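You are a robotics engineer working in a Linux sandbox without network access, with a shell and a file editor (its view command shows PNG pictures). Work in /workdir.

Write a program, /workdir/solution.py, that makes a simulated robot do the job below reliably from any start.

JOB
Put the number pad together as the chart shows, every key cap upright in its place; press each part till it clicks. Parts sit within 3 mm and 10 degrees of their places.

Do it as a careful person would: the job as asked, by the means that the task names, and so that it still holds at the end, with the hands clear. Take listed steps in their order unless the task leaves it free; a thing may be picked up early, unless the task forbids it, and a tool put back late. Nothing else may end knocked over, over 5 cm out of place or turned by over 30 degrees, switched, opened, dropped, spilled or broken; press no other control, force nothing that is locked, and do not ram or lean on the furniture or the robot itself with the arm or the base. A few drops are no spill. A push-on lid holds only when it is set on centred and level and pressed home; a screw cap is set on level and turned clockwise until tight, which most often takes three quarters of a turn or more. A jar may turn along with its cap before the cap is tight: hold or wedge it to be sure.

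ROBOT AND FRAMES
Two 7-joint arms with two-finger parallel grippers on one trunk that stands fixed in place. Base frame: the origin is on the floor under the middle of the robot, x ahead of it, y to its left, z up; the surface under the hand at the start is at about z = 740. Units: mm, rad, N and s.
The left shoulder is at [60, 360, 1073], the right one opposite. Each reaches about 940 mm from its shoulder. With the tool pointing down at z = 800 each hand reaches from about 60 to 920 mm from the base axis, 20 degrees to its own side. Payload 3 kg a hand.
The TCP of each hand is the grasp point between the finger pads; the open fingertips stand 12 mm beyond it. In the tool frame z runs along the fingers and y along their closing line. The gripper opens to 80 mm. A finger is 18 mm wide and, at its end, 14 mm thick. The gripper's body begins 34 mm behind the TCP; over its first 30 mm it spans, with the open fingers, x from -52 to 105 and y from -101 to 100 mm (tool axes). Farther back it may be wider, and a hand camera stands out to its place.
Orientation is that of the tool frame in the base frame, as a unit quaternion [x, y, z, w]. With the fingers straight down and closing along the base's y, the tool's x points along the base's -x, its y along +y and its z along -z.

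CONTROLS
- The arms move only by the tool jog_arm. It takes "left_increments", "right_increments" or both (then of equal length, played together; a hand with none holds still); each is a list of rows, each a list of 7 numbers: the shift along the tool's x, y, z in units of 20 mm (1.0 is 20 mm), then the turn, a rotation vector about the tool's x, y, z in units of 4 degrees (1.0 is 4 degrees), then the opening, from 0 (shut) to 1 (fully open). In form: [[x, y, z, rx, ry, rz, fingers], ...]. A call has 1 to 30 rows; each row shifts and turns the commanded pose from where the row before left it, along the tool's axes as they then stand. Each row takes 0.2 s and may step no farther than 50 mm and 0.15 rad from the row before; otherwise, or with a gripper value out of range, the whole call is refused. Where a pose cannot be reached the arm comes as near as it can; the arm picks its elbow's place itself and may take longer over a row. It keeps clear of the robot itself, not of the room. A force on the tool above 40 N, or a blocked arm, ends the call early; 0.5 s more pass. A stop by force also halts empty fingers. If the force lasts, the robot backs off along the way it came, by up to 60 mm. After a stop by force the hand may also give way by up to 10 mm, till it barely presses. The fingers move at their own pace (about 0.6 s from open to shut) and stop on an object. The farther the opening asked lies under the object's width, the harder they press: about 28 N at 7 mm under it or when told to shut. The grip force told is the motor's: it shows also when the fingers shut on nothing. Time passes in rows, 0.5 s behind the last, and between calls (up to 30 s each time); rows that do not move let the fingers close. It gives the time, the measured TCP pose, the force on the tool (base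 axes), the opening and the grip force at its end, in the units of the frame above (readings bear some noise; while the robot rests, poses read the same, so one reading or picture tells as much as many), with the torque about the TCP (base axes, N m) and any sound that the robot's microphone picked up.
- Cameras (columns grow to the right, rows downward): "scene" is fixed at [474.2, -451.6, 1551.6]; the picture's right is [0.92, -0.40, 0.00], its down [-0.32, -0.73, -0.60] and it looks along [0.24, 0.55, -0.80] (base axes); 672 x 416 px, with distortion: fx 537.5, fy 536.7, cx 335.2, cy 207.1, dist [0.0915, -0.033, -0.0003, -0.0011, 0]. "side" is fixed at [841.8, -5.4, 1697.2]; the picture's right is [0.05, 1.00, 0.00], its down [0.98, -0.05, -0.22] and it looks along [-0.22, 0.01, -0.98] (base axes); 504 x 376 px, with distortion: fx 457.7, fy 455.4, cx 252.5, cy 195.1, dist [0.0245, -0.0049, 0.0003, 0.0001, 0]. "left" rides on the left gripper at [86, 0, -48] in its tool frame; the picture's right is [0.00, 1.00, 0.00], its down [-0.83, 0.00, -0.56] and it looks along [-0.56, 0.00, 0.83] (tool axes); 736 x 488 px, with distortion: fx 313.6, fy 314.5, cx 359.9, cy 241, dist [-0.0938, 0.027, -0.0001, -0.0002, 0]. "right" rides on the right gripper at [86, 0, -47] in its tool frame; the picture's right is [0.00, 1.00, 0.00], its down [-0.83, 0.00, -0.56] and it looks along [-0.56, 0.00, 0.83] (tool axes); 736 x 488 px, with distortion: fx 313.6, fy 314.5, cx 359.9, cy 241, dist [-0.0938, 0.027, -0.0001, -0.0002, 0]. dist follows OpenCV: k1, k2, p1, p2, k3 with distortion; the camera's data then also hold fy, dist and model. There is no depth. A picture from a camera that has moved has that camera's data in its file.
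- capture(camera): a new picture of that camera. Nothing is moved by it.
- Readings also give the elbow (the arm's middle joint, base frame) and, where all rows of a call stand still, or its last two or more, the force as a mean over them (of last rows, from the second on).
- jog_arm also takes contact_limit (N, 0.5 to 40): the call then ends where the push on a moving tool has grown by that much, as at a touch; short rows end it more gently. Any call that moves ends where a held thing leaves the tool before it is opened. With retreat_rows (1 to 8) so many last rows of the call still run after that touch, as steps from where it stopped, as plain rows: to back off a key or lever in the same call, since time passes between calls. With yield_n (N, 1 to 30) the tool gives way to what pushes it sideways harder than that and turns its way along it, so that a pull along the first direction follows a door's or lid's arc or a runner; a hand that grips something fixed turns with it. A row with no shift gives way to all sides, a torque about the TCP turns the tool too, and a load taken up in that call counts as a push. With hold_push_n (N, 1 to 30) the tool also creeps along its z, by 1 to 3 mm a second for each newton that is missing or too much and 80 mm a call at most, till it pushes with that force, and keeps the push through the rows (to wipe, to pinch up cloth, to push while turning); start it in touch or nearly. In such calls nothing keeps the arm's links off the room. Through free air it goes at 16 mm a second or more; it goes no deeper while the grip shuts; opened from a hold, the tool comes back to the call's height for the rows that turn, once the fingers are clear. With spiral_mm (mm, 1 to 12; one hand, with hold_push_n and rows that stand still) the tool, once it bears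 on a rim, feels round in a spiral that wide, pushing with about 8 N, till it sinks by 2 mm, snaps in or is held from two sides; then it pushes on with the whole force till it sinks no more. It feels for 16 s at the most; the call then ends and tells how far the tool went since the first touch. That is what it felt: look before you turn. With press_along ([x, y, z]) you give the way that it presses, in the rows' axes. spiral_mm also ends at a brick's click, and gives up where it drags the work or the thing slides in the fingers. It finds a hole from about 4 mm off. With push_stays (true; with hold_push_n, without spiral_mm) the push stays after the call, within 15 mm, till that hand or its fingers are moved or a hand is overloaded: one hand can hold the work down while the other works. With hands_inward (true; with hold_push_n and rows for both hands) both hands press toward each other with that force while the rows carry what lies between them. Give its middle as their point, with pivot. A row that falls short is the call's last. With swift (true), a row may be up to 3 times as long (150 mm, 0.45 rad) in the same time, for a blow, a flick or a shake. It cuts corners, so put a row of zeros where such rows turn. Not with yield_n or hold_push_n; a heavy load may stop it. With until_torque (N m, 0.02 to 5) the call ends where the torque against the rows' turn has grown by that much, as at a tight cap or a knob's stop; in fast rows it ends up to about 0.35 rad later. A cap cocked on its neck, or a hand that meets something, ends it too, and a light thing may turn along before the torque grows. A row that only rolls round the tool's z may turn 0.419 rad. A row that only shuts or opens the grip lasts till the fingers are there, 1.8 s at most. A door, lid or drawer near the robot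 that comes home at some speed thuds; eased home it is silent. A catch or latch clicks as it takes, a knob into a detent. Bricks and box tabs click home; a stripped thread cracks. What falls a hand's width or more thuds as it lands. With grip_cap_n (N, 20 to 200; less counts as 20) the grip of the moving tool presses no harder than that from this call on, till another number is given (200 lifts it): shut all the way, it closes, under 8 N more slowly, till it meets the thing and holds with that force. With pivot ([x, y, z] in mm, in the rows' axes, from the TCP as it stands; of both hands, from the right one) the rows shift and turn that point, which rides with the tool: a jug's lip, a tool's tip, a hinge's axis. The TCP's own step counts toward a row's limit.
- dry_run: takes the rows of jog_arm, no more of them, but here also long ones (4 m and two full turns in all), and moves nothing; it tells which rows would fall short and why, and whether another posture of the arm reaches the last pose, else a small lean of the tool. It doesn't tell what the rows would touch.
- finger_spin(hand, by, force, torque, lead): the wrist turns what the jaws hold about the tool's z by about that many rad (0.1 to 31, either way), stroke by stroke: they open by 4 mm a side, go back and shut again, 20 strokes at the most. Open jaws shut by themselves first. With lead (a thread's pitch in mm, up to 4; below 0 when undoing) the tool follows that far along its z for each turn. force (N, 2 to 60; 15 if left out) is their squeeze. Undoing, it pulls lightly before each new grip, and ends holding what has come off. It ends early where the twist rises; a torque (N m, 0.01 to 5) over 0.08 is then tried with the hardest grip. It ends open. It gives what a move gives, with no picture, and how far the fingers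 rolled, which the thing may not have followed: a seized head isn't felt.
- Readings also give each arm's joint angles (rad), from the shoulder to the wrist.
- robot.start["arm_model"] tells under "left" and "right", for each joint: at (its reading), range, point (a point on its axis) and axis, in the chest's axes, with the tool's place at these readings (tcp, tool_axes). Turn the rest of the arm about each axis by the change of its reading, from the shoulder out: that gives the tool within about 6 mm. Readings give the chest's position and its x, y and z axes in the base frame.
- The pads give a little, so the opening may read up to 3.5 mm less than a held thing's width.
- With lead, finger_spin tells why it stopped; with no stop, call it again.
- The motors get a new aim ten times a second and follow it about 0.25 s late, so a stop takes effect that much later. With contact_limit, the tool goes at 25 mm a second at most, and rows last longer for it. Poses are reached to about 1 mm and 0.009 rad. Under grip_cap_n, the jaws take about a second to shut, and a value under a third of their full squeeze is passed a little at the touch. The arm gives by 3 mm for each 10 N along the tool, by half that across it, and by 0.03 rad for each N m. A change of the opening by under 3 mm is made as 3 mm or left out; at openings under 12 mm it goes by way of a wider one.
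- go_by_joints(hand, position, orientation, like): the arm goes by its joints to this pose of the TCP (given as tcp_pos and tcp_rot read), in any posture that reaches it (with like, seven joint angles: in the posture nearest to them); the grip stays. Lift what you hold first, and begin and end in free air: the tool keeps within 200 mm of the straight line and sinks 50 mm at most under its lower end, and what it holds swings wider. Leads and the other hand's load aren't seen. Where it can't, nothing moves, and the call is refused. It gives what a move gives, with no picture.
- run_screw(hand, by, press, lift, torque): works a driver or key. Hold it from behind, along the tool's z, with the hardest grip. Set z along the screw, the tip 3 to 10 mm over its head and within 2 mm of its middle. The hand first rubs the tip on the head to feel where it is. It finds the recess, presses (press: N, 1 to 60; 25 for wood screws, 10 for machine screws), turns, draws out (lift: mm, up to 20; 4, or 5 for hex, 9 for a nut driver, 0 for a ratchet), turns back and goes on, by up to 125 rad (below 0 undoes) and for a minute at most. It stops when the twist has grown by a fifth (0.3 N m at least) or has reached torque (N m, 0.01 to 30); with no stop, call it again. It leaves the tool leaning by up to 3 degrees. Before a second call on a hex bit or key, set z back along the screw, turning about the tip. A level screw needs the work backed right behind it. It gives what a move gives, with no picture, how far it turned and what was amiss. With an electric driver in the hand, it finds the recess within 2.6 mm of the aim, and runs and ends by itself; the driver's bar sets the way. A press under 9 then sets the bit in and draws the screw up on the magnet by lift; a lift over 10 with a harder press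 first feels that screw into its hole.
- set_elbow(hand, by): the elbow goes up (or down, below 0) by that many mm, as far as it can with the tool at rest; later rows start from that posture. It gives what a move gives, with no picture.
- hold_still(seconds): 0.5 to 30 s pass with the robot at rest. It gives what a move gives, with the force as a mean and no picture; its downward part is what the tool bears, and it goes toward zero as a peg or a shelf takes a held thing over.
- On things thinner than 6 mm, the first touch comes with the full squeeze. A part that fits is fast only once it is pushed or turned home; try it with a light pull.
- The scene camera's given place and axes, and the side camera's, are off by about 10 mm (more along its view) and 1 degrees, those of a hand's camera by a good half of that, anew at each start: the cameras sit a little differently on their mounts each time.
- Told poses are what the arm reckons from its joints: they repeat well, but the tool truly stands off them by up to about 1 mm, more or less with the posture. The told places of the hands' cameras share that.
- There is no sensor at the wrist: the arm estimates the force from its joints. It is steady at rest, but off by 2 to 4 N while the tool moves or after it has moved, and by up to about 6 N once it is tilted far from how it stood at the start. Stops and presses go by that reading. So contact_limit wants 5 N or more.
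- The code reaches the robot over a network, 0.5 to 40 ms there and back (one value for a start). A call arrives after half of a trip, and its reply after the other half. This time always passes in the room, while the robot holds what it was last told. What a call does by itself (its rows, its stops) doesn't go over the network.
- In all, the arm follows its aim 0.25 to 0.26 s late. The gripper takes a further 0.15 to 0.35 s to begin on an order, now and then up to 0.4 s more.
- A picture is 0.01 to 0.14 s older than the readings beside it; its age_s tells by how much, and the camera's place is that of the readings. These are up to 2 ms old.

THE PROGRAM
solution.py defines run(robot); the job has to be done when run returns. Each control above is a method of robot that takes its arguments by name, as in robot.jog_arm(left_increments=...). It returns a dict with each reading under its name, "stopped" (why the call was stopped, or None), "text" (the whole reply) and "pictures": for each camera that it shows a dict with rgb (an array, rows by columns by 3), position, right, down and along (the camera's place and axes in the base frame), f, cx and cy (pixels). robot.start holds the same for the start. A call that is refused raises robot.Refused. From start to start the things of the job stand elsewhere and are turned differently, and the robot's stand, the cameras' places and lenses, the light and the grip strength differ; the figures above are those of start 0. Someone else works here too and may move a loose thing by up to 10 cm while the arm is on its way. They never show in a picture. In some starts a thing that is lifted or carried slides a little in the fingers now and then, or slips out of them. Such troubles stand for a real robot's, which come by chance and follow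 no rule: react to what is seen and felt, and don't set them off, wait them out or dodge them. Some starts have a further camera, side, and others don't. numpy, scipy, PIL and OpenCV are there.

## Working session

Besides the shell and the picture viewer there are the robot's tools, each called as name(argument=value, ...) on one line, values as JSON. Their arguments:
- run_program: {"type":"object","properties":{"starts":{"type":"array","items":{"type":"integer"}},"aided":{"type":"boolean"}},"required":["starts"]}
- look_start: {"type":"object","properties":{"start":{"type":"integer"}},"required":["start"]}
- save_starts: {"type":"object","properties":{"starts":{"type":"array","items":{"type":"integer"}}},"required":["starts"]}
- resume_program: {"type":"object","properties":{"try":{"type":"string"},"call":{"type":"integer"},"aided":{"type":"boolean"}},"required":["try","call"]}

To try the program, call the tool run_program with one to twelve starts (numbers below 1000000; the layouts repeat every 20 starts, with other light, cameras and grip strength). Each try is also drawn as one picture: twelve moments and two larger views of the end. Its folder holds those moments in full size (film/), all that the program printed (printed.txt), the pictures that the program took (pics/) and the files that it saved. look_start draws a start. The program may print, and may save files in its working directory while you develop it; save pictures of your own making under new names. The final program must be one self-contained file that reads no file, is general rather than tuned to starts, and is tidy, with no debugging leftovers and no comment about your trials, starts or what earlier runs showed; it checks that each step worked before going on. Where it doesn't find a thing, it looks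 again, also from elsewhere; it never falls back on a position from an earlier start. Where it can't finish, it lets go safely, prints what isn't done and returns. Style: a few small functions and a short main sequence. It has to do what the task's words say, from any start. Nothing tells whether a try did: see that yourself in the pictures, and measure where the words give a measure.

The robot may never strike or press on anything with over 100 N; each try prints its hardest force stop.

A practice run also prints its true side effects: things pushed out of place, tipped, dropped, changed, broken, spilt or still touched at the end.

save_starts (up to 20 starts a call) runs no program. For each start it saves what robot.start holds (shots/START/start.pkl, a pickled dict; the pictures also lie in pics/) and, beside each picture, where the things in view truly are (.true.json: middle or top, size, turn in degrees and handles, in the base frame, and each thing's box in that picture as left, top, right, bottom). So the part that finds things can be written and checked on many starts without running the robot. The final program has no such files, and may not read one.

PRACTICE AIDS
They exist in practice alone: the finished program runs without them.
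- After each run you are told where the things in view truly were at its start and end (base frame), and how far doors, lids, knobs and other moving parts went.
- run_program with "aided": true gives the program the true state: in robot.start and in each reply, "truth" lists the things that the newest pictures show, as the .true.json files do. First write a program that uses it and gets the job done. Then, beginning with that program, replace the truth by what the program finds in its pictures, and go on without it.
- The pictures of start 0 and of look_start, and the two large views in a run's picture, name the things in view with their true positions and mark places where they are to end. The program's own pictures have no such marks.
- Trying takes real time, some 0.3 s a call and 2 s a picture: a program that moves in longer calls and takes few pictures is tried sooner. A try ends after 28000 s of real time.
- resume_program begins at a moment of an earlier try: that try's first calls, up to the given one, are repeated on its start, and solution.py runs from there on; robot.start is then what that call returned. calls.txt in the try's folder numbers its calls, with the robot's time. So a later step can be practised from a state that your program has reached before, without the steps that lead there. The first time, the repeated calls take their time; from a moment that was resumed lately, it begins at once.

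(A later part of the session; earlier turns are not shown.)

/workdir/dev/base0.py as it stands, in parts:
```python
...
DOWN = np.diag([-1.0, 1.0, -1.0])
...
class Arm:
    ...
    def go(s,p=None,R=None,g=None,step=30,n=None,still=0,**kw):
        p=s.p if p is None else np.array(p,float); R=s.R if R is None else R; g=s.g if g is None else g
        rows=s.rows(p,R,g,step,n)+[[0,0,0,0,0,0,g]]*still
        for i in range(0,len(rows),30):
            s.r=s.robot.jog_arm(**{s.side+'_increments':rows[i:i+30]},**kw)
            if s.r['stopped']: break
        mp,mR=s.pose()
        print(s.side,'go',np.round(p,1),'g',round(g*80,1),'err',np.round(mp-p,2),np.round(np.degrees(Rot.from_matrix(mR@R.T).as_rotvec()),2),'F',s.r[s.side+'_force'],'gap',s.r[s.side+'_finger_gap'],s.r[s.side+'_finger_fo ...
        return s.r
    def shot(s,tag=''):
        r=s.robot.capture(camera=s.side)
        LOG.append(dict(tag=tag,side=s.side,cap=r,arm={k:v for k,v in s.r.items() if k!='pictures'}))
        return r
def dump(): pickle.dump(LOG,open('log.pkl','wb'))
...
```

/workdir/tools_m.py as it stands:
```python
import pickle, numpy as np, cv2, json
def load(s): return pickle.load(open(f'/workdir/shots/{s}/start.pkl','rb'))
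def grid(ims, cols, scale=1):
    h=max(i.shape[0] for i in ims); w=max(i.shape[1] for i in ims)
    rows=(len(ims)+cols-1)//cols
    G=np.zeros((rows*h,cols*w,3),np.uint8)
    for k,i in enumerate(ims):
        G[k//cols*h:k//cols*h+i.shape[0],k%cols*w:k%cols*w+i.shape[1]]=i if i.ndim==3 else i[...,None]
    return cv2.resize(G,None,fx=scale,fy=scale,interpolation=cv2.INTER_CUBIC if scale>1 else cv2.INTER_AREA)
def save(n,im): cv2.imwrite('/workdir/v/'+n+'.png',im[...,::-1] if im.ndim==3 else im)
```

View /workdir/v/b.png

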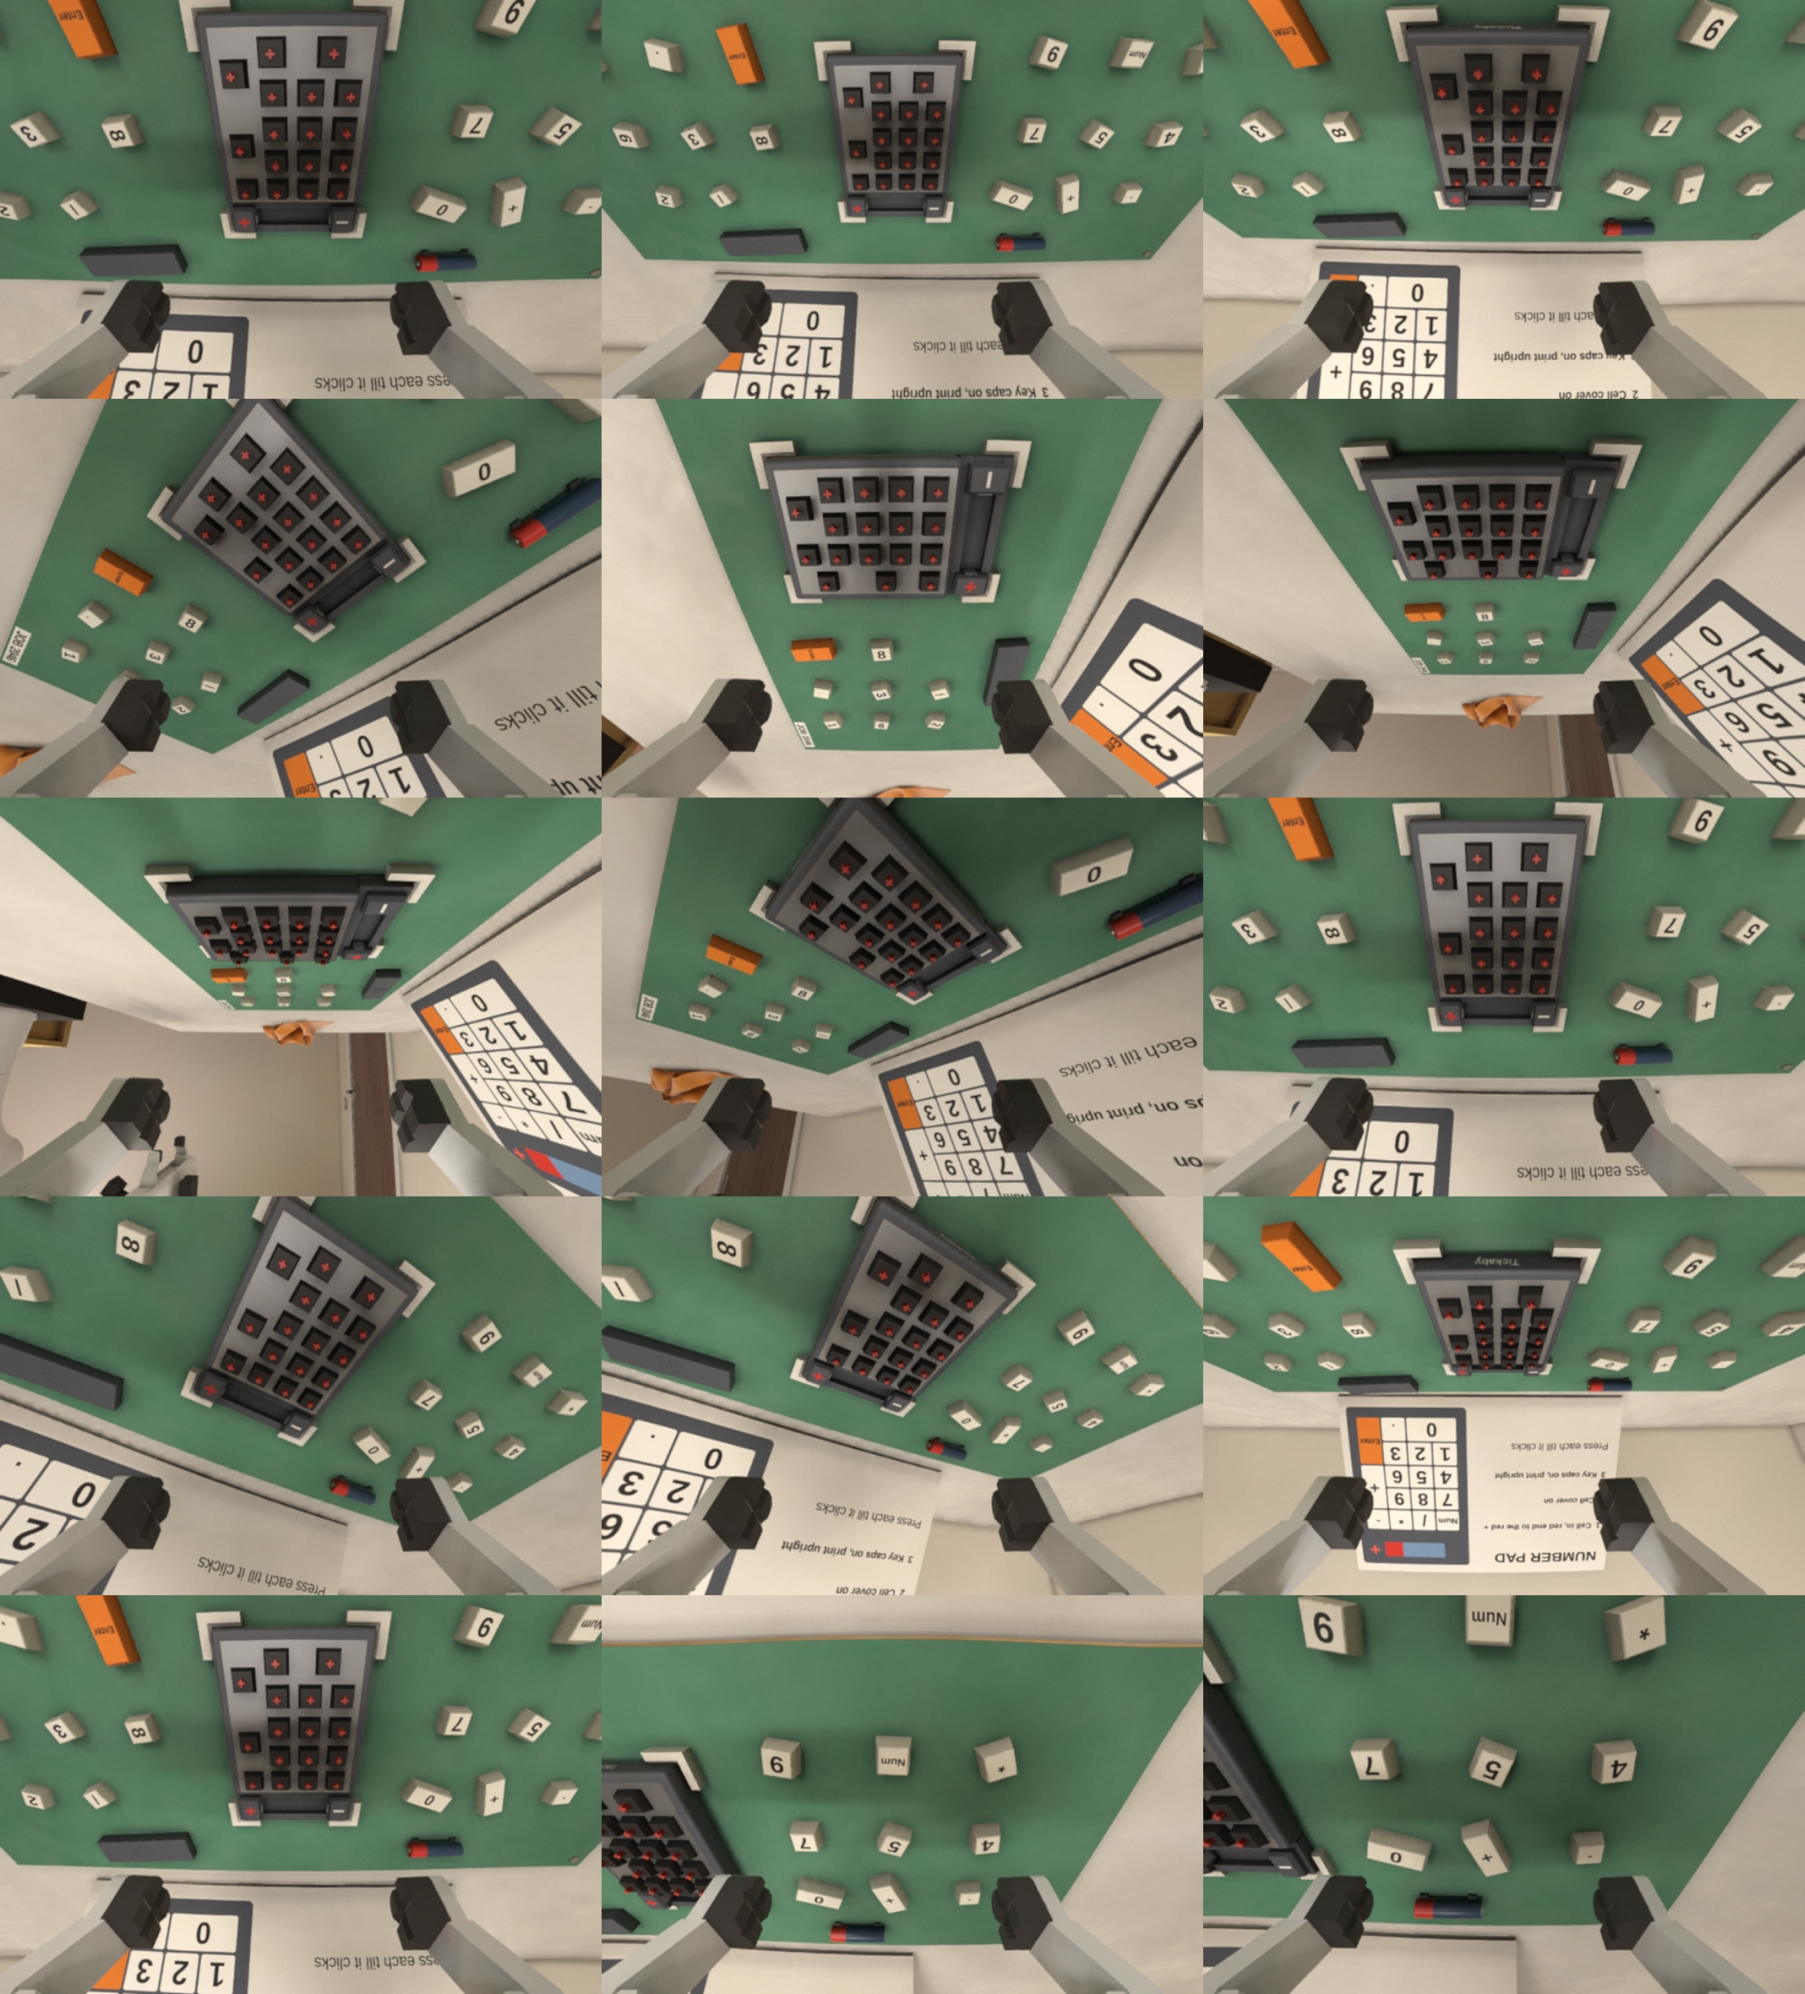

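```bash
cd /workdir; cat > dev/ba.py <<'E'
import sys; sys.path.insert(0,'/workdir')
from tools_m import *
from scipy.spatial.transform import Rotation as Rot
from scipy.optimize import least_squares
from scipy import ndimage as ndi
def KD(p): return np.array([[p['f'],0,p['cx']],[0,p['fy'],p['cy']],[0,0,1.]]), np.array(p['dist'],float)
def pose(p,x=np.zeros(6)):
    R=np.array([p['right'],p['down'],p['along']],float).T
    u,_,v=np.linalg.svd(R); R=u@v
    return np.array(p['position'])+R@x[:3], R@Rot.from_rotvec(x[3:6]).as_matrix()
def proj(p,P,x=np.zeros(6)):
    c,R=pose(p,x); Q=(np.asarray(P,float)-c)@R
    a,b=Q[...,0]/Q[...,2],Q[...,1]/Q[...,2]; k1,k2,p1,p2,k3=p['dist']; r=a*a+b*b; s=1+k1*r+k2*r*r
    return np.stack([p['f']*(a*s+2*p1*a*b+p2*(r+2*a*a))+p['cx'],p['fy']*(b*s+p1*(r+2*b*b)+2*p2*a*b)+p['cy']],-1)
def back(p,uv,z,x=np.zeros(6)):
    K,D=KD(p); n=cv2.undistortPointsIter(np.array(uv,float).reshape(-1,1,2),K,D,None,None,(3,30,1e-9)).reshape(-1,2)
    c,R=pose(p,x); d=np.c_[n,np.ones(len(n))]@R.T
    return c+d*((z-c[2])/d[:,2])[:,None]
def reds(rgb):
    f=rgb.astype(np.float32); red=f[...,0]-np.maximum(f[...,1],f[...,2])
    m=(red>22)&(f[...,1]<0.62*f[...,0])&(f[...,1]-f[...,2]<0.2*f[...,0])
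    lab,n=ndi.label(m); out=[]
    for i,sl in enumerate(ndi.find_objects(lab)):
        sl=tuple(slice(max(0,s.start-2),s.stop+2) for s in sl); mm=lab[sl]==i+1
        if not 8<mm.sum()<600: continue
        w=red[sl]*ndi.binary_dilation(mm); w=np.clip(w-0.55*w.max(),0,None)
        y,x=ndi.center_of_mass(w); out.append((x+sl[1].start,y+sl[0].start))
    return np.array(out)
if __name__=='__main__':
  L=pickle.load(open(sys.argv[1],'rb'))
  G=np.array([(0,0),(0,1),(0,2),(0,3),(1,0),(1,1),(1,2),(1.5,3),(2,0),(2,1),(2,2),(3,0),(3,1),(3,2),(3.5,3),(4,.5),(4,2),(-1.5,3.3)])
  P0=np.c_[768-G[:,0]*19,28.5-G[:,1]*19,np.full(18,776.)]
  for side in ('left','right'):
    V=[e['cap']['pictures'][side] for e in L if e['side']==side and e['tag']=='pad']
    det=[reds(p['rgb']) for p in V]
    print(np.round(back(V[0],det[0],776),1))
    x=np.zeros(6); P=P0.copy()
    b=back(V[0],det[0],776); b=b[(abs(b[:,1])<60)&(b[:,0]<820)]
    if len(b)==18:
        P=P0+b.mean(0)-P0.mean(0); P=b[[np.argmin(np.linalg.norm(b-q,axis=1)) for q in P]]
    for it in range(4):
        obs=[]
        for p,d in zip(V,det):
            u=proj(p,P,x); D=d[None]-u[:,None]
            if it==0:
                c=D.reshape(-1,2); c=c[np.linalg.norm(c,axis=1)<45]
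                sc=[np.minimum(np.linalg.norm(D-s,axis=2).min(1),8).sum() for s in c]; D=D-c[np.argmin(sc)]
            e=np.linalg.norm(D,axis=2); j=e.argmin(1); ok=e.min(1)<6; obs.append((np.where(ok)[0],d[j[ok]]))
        def res(v): return np.concatenate([(proj(p,v[6:].reshape(-1,3)[i],v[:6])-u).ravel() for p,(i,u) in zip(V,obs)])
        r=least_squares(res,np.r_[x,P.ravel()],loss='soft_l1',x_scale='jac'); x=r.x[:6]; P=r.x[6:].reshape(-1,3)
    print(side,np.round(x[:3],2),np.round(np.degrees(x[3:]),2),'rms',r.fun.std(),[len(i) for i,u in obs]); print(np.round(P,2))
    for p,(i,u) in zip(V,obs):
        e=proj(p,P[i],x)-u; print(np.round(e.mean(0),2),np.round(e.std(0),2))
    pickle.dump((x,P),open(f'/workdir/dev/cal_{side}.pkl','wb'))
E
python3 dev/ba.py runs/004_start0/log.pkl
```

```text
[[682.2 -11.4 776. ]
 [682.3  17.8 776. ]
 [692.1 -30.9 776. ]
 [701.7 -11.4 776. ]
 [701.8   8.1 776. ]
 [701.7  27.6 776. ]
 [721.1   8.  776. ]
 [721.3 -11.4 776. ]
 [721.1  27.6 776. ]
 [730.9 -30.8 776. ]
 [740.4 -11.4 776. ]
 [740.6   8.  776. ]
 [740.6  27.7 776. ]
 [759.9 -30.9 776. ]
 [759.8 -11.4 776. ]
 [760.    8.1 776. ]
 [759.9  27.7 776. ]
 [781.6 -34.  776. ]
 [826.9 105.1 776. ]]
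left [5.81 3.92 9.09] [-0.26 -0.25  0.17] rms 0.2730738112456198 [18, 18, 18, 18, 18, 18, 18, 18, 18, 18, 18, 18, 18]
[[767.69  32.25 773.18]
 [767.58  13.09 773.21]
 [767.51  -6.14 773.11]
 [767.5  -25.31 772.93]
 [748.51  32.27 773.19]
 [748.44  13.13 773.23]
 [748.33  -6.01 773.2 ]
 [738.76 -25.19 772.99]
 [729.35  32.4  773.22]
 [729.27  13.18 773.25]
 [729.25  -5.97 773.16]
 [710.23  32.45 773.13]
 [710.16  13.28 773.2 ]
 [710.07  -5.85 773.24]
 [700.47 -24.99 773.06]
 [691.07  22.93 773.11]
 [690.96  -5.81 773.08]
 [796.15 -30.85 764.45]]
[-0.1   0.06] [0.1  0.14]
[-0.22 -0.02] [0.12 0.14]
[0.16 0.1 ] [0.11 0.27]
[0.13 0.12] [0.1  0.13]
[-0.34  0.21] [0.17 0.21]
[ 0.11 -0.22] [0.19 0.19]
[-0.04 -0.51] [0.07 0.33]
[0.18 0.07] [0.1  0.17]
[-0.34  0.02] [0.11 0.12]
[ 0.16 -0.25] [0.1  0.14]
[-0.07  0.09] [0.15 0.18]
[0.09 0.53] [0.13 0.15]
[ 0.24 -0.23] [0.1 0.2]
[[692.7  -5.5 776. ]
 [693.2  21.9 776. ]
 [701.8 -23.9 776. ]
 [711.1  -5.8 776. ]
 [711.3  12.5 776. ]
 [711.5  30.8 776. ]
 [729.2  -5.9 776. ]
 [729.5  12.3 776. ]
 [729.7  30.6 776. ]
 [737.9 -24.3 776. ]
 [747.4  -6.2 776. ]
 [747.6  12.2 776. ]
 [747.9  30.2 776. ]
 [765.  -24.7 776. ]
 [765.4  -6.4 776. ]
 [765.7  11.8 776. ]
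 [765.9  30.  776. ]
 [784.9 -28.2 776. ]
 [828.2 101.4 776. ]]
right [-1.57 -2.26 -2.13] [-0.69  0.62 -1.05] rms 0.3642838188576536 [18, 18, 18, 18, 18, 18, 18, 18, 18, 18, 18, 18, 18]
[[767.08  31.58 773.01]
 [767.12  12.67 773.2 ]
 [767.3   -6.15 773.2 ]
 [767.44 -24.97 773.25]
 [748.26  31.38 772.91]
 [748.29  12.55 773.17]
 [748.48  -6.33 773.22]
 [739.27 -25.2  773.18]
 [729.38  31.21 772.88]
 [729.48  12.31 773.25]
 [729.71  -6.5  773.14]
 [710.54  30.98 772.91]
 [710.7   12.14 773.16]
 [710.91  -6.67 773.09]
 [701.66 -25.58 773.14]
 [691.82  21.4  772.82]
 [692.06  -6.85 773.05]
 [795.58 -30.03 764.81]]
[0.22 0.  ] [0.1  0.14]
[-0.44  0.1 ] [0.08 0.11]
[0.16 0.27] [0.11 0.24]
[-0.41 -0.13] [0.12 0.17]
[ 0.37 -0.24] [0.18 0.2 ]
[ 0.05 -0.01] [0.13 0.12]
[-0.05 -0.03] [0.11 0.38]
[-0.05  0.58] [0.11 0.17]
[-0.04  0.09] [0.11 0.12]
[-0.23 -0.43] [0.12 0.12]
[-0.13 -0.14] [0.12 0.17]
[ 1.07 -0.34] [0.11 0.16]
[-0.24  0.34] [0.12 0.19]
```

```bash
cd /workdir; python3 -c "
from tools_m import *
L=pickle.load(open('runs/004_start0/log.pkl','rb'))
ims=[e['cap']['pictures'][e['side']]['rgb'] for e in L]
def g(i): return (255*(i/255.)**0.55).astype(np.uint8)
def c(i,x,y,w=200,h=150): return cv2.resize(g(ims[i][y:y+h,x:x+w]),None,fx=4.4,fy=4.4,interpolation=cv2.INTER_CUBIC)
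save('a',grid([c(4,380,50,160,210),c(5,400,50,160,210),c(6,390,60,160,210),c(21,200,50,160,210)],4,0.68))
save('b',grid([g(ims[16]),g(ims[33]),g(ims[15]),g(ims[32])],2,1.25))
"
```

```text
(no output)
```

View /workdir/v/a.png

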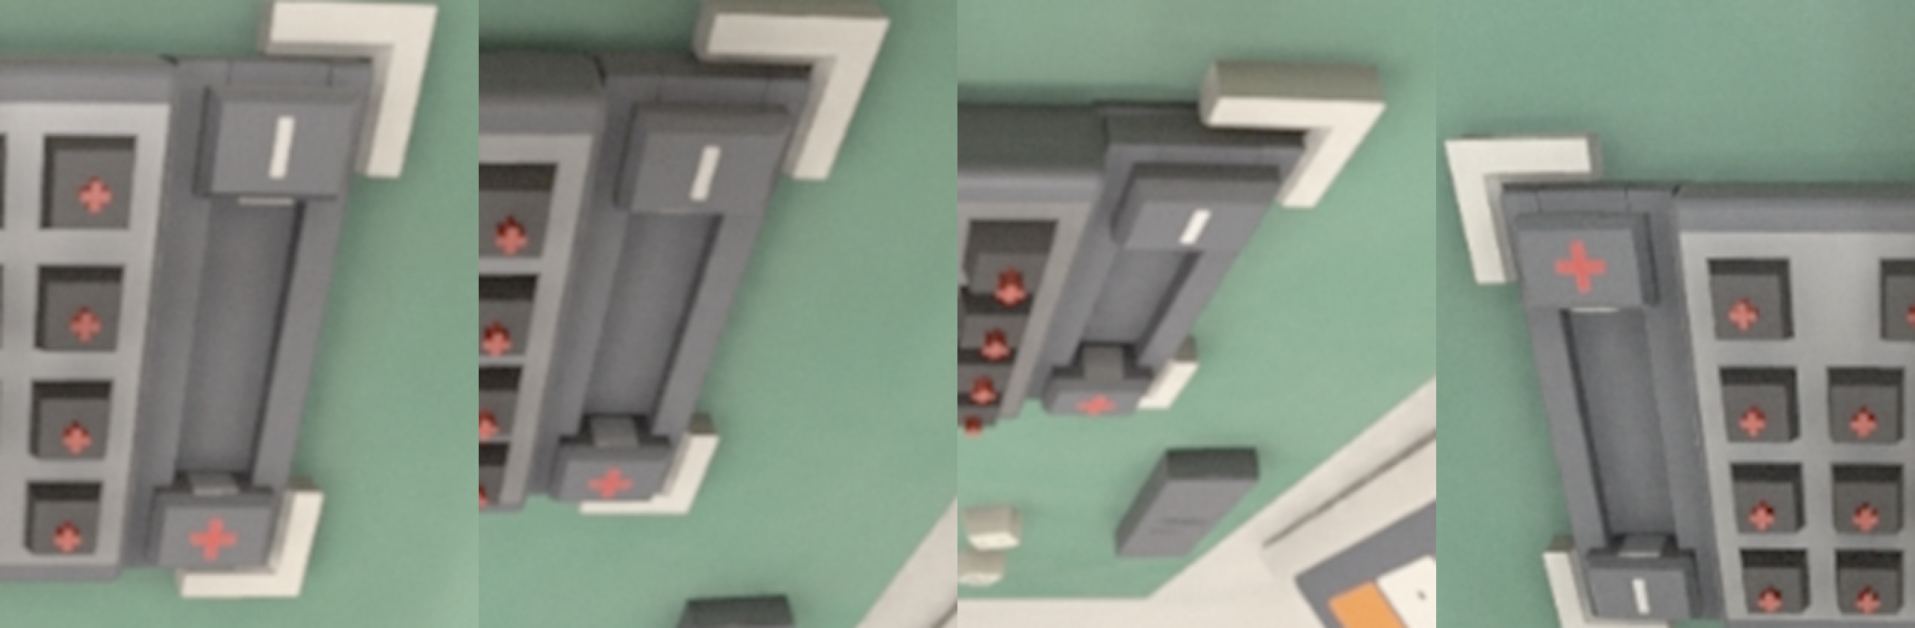

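View /workdir/v/b.png

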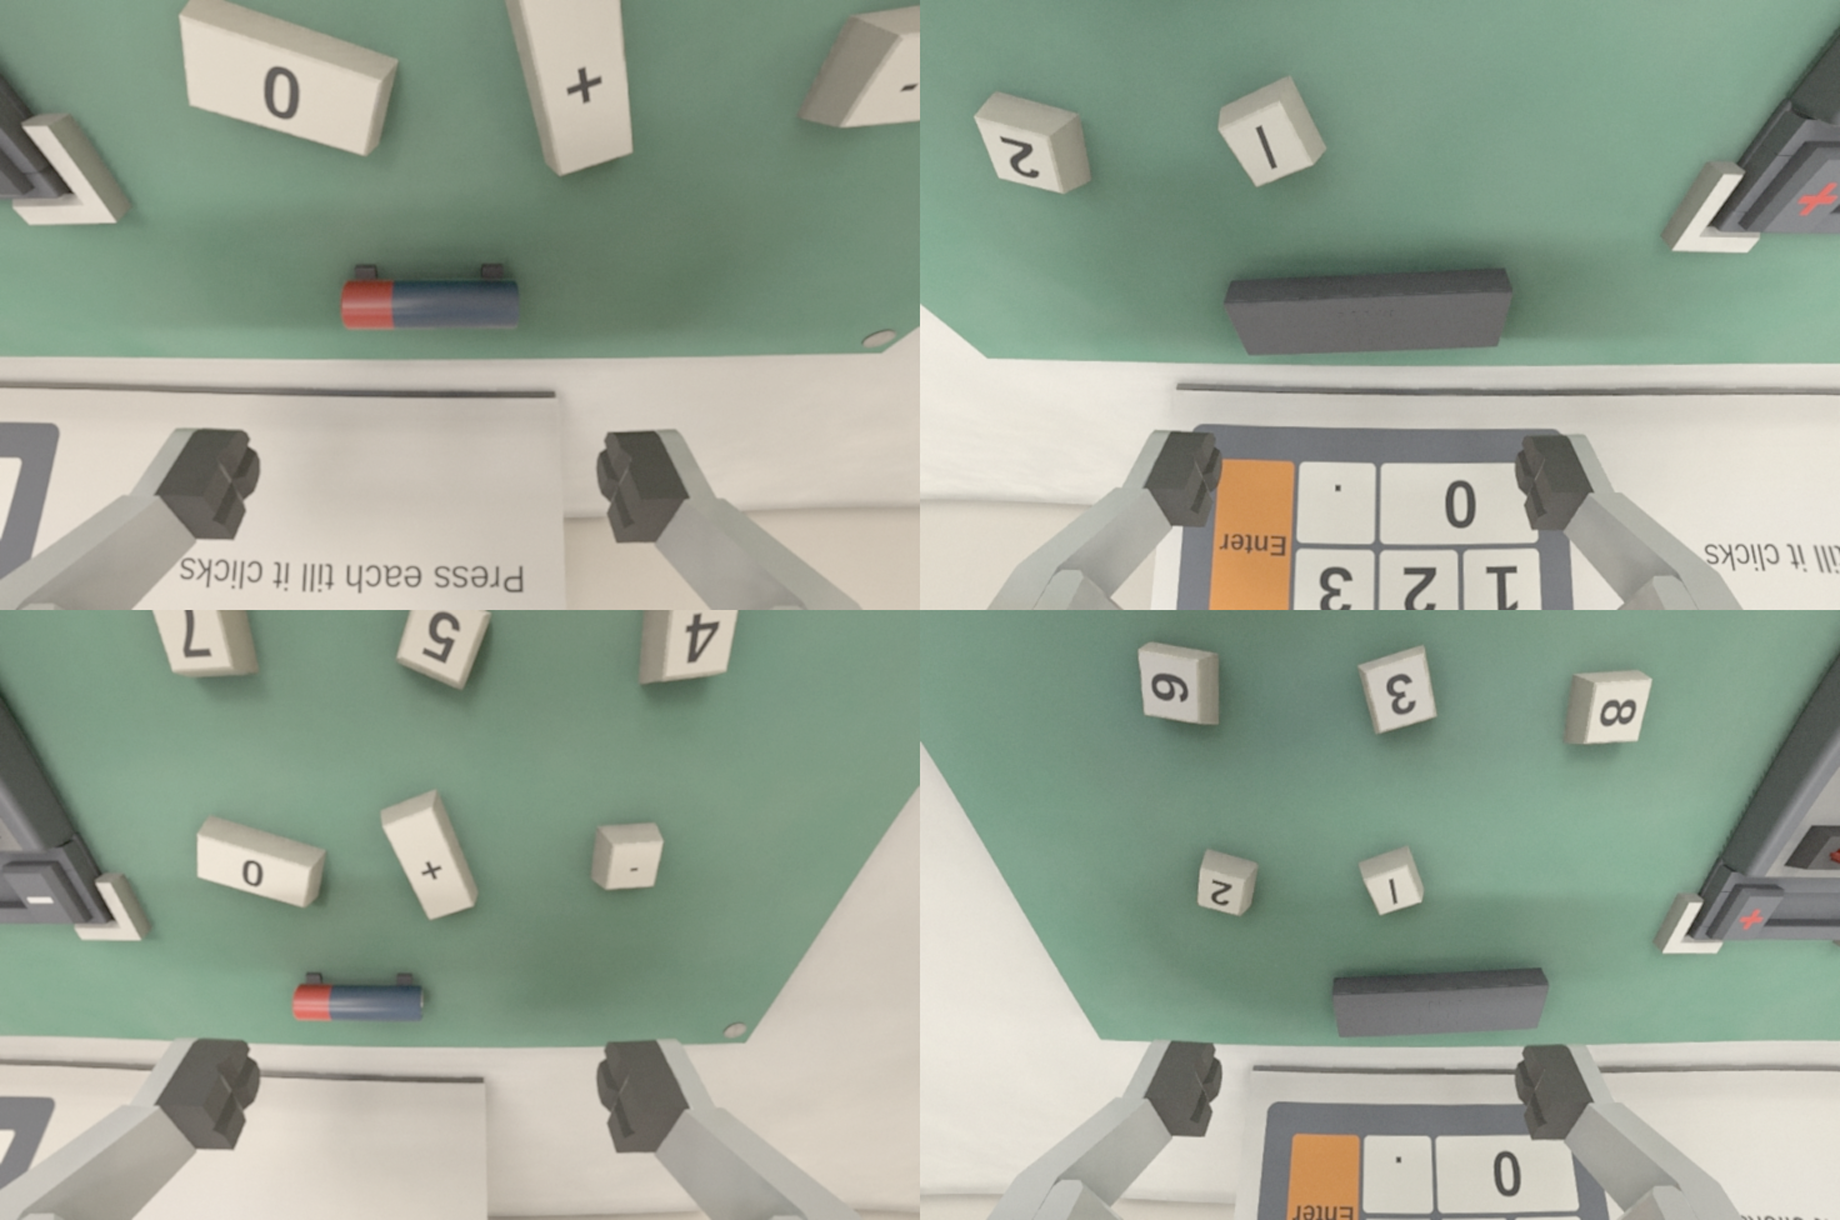

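```bash
cd /workdir; cat > dev/ba2.py <<'E'
from ba import *
L=pickle.load(open('/workdir/runs/004_start0/log.pkl','rb'))
G=np.array([(0,0),(0,1),(0,2),(0,3),(1,0),(1,1),(1,2),(1.5,3),(2,0),(2,1),(2,2),(3,0),(3,1),(3,2),(3.5,3),(4,.5),(4,2)])
for side in ('left','right'):
  for pitch in (19.0,19.05):
    x,P=pickle.load(open(f'/workdir/dev/cal_{side}.pkl','rb'))
    V=[e['cap']['pictures'][side] for e in L if e['side']==side and e['tag']=='pad']
    obs=[]
    for p in V:
        d=reds(p['rgb']); u=proj(p,P,x); obs.append(d[np.linalg.norm(d[None]-u[:,None],axis=2).argmin(1)])
    def pts(v): 
        Q=np.c_[(2-G[:,0])*pitch,(1.5-G[:,1])*pitch,np.zeros(17)]; Q=np.r_[Q,[v[10:13]]]
        return Q@Rot.from_euler('z',v[9]).as_matrix().T+v[6:9]
    r=least_squares(lambda v:np.concatenate([(proj(p,pts(v),v[:6])-u).ravel() for p,u in zip(V,obs)]),np.r_[x,729,3,773,0,66,-34,-9],x_scale='jac')
    v=r.x; print(side,np.round(v[:3],2),np.round(np.degrees(v[3:6]),2),np.round(v[6:9],2),np.degrees(v[9]),np.round(v[10:],2),r.fun.std())
  pickle.dump((v[:6],pts(v)),open(f'/workdir/dev/cal2_{side}.pkl','wb'))
def ortho(p,x,c,z,half,s):
    g=np.arange(-half,half,1/s); X,Y=np.meshgrid(g,g)
    u=proj(p,np.stack([c[0]-Y,c[1]-X,np.full_like(X,z)],-1),x).astype(np.float32)
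    im=cv2.remap(p['rgb'],u[...,0],u[...,1],cv2.INTER_CUBIC); im=(255*(im/255.)**0.6).astype(np.uint8)
    for k in range(0,2*half,5):
        for j in range(0,2*half,5): cv2.circle(im,(int(k*s),int(j*s)),1,(255,255,0),-1)
    return im
x,P=pickle.load(open('/workdir/dev/cal2_left.pkl','rb'))
pic=lambda i:L[i]['cap']['pictures'][L[i]['side']]
save('a',grid([ortho(pic(i),x,(785,3.5),z,50,6) for z in (764.5,760) for i in (0,4,10)],3))
save('b',grid([ortho(pic(i),x,c,760,15,15) for i,c in [(14,(728,113)),(14,(730,169)),(13,(672,168)),(13,(673,110)),(15,(787,226)),(13,(674,222)),(15,(790,111)),(15,(789,169))]],4))
E
cd dev; python3 ba2.py
```

```text
left [ 5.76  3.61 10.28] [-0.3  -0.23  0.11] [729.34   3.58 773.16] -0.16854992699098573 [ 66.51 -33.96  -8.61] 0.2830626969297438
left [5.78 3.69 9.86] [-0.29 -0.24  0.11] [729.32   3.59 773.16] -0.17061744187643463 [ 66.68 -34.05  -8.63] 0.28209262764117427
right [-1.83 -2.09 -3.65] [-0.68  0.69 -0.94] [729.51   2.96 773.05] 0.5028841696608556 [ 66.23 -33.89  -8.43] 0.37279647901238083
right [-1.84 -2.04 -4.1 ] [-0.68  0.69 -0.94] [729.49   2.97 773.05] 0.5073782585776724 [ 66.4  -33.98  -8.45] 0.3735435328656887
```

View /workdir/v/a.png

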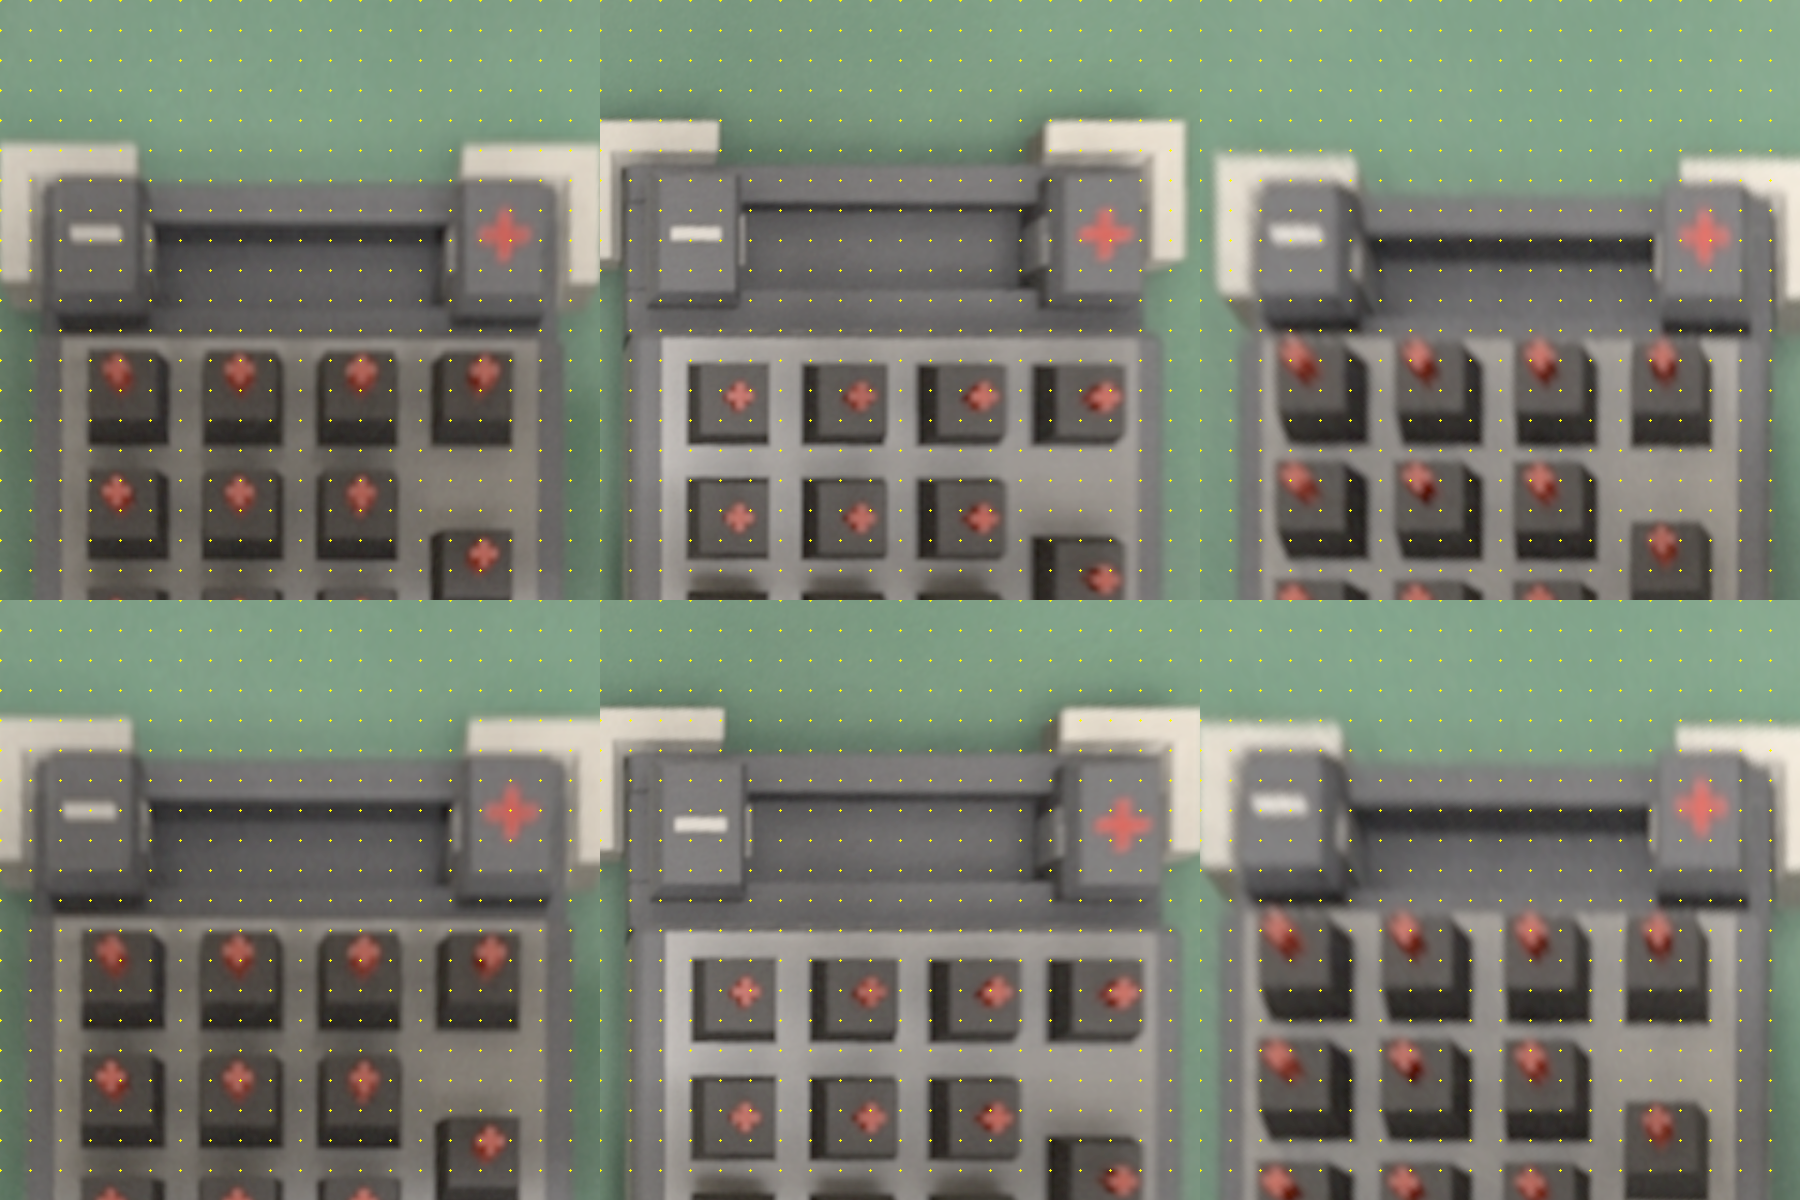

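View /workdir/v/b.png

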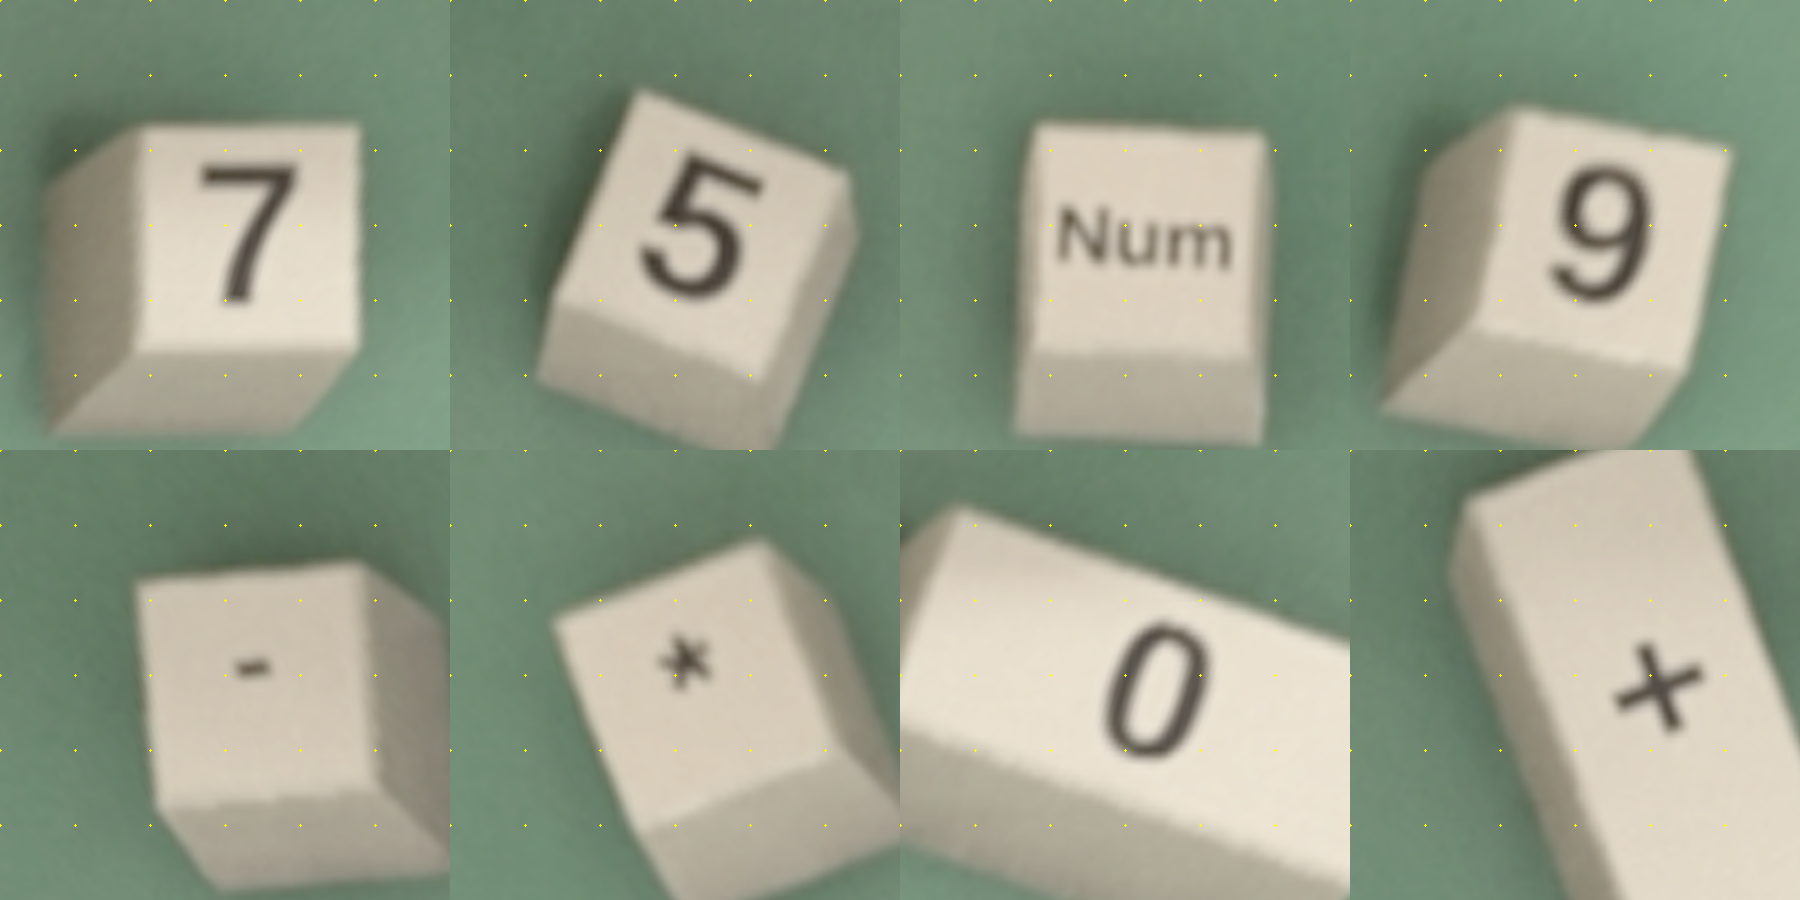

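```bash
cd /workdir; sed -i "s/{k:v for k,v in s.r.items() if 'sound' in k})/[l for l in s.r['text'].split('\\\\n') if not l.startswith(('left','right','chest','time'))])/" dev/base0.py; cat dev/base0.py > solution.py; cat >> solution.py <<'E'
def run(robot):
    L=Arm(robot,'left')
    L.go([650,60,790],DOWN,g=0)
    L.go([650,60,768])
    for i in range(9): L.go(L.p+[0,0,-1],still=2)
    L.go([650,60,800],g=0.4)
    c=np.array([727.5,112.3,0])
    L.go(c+[0,0,800]); L.shot('hover')
    L.go(c+[0,0,767.5],still=1); L.shot('down')
    L.go(g=0,n=1,still=1); L.shot('grip')
    L.go(c+[0,0,805]); L.shot('lift')
    s=np.array([748.4,32.1,0])
    L.go(s+[0,0,805]);
    L.go(s+[0,0,795],still=1); L.shot('over')
    for i in range(16):
        r=L.go(L.p+[0,0,-1],still=2)
        if i%4==3: L.shot('lower')
        if r['left_force'][2]>25: break
    L.go(g=0.3,n=1,still=1); L.shot('open')
    L.go(L.p+[0,0,30]); L.shot('up')
    L.go(L.p+[-30,0,0],g=1); L.shot('up')
    dump()
E
```

```text
(no output)
```

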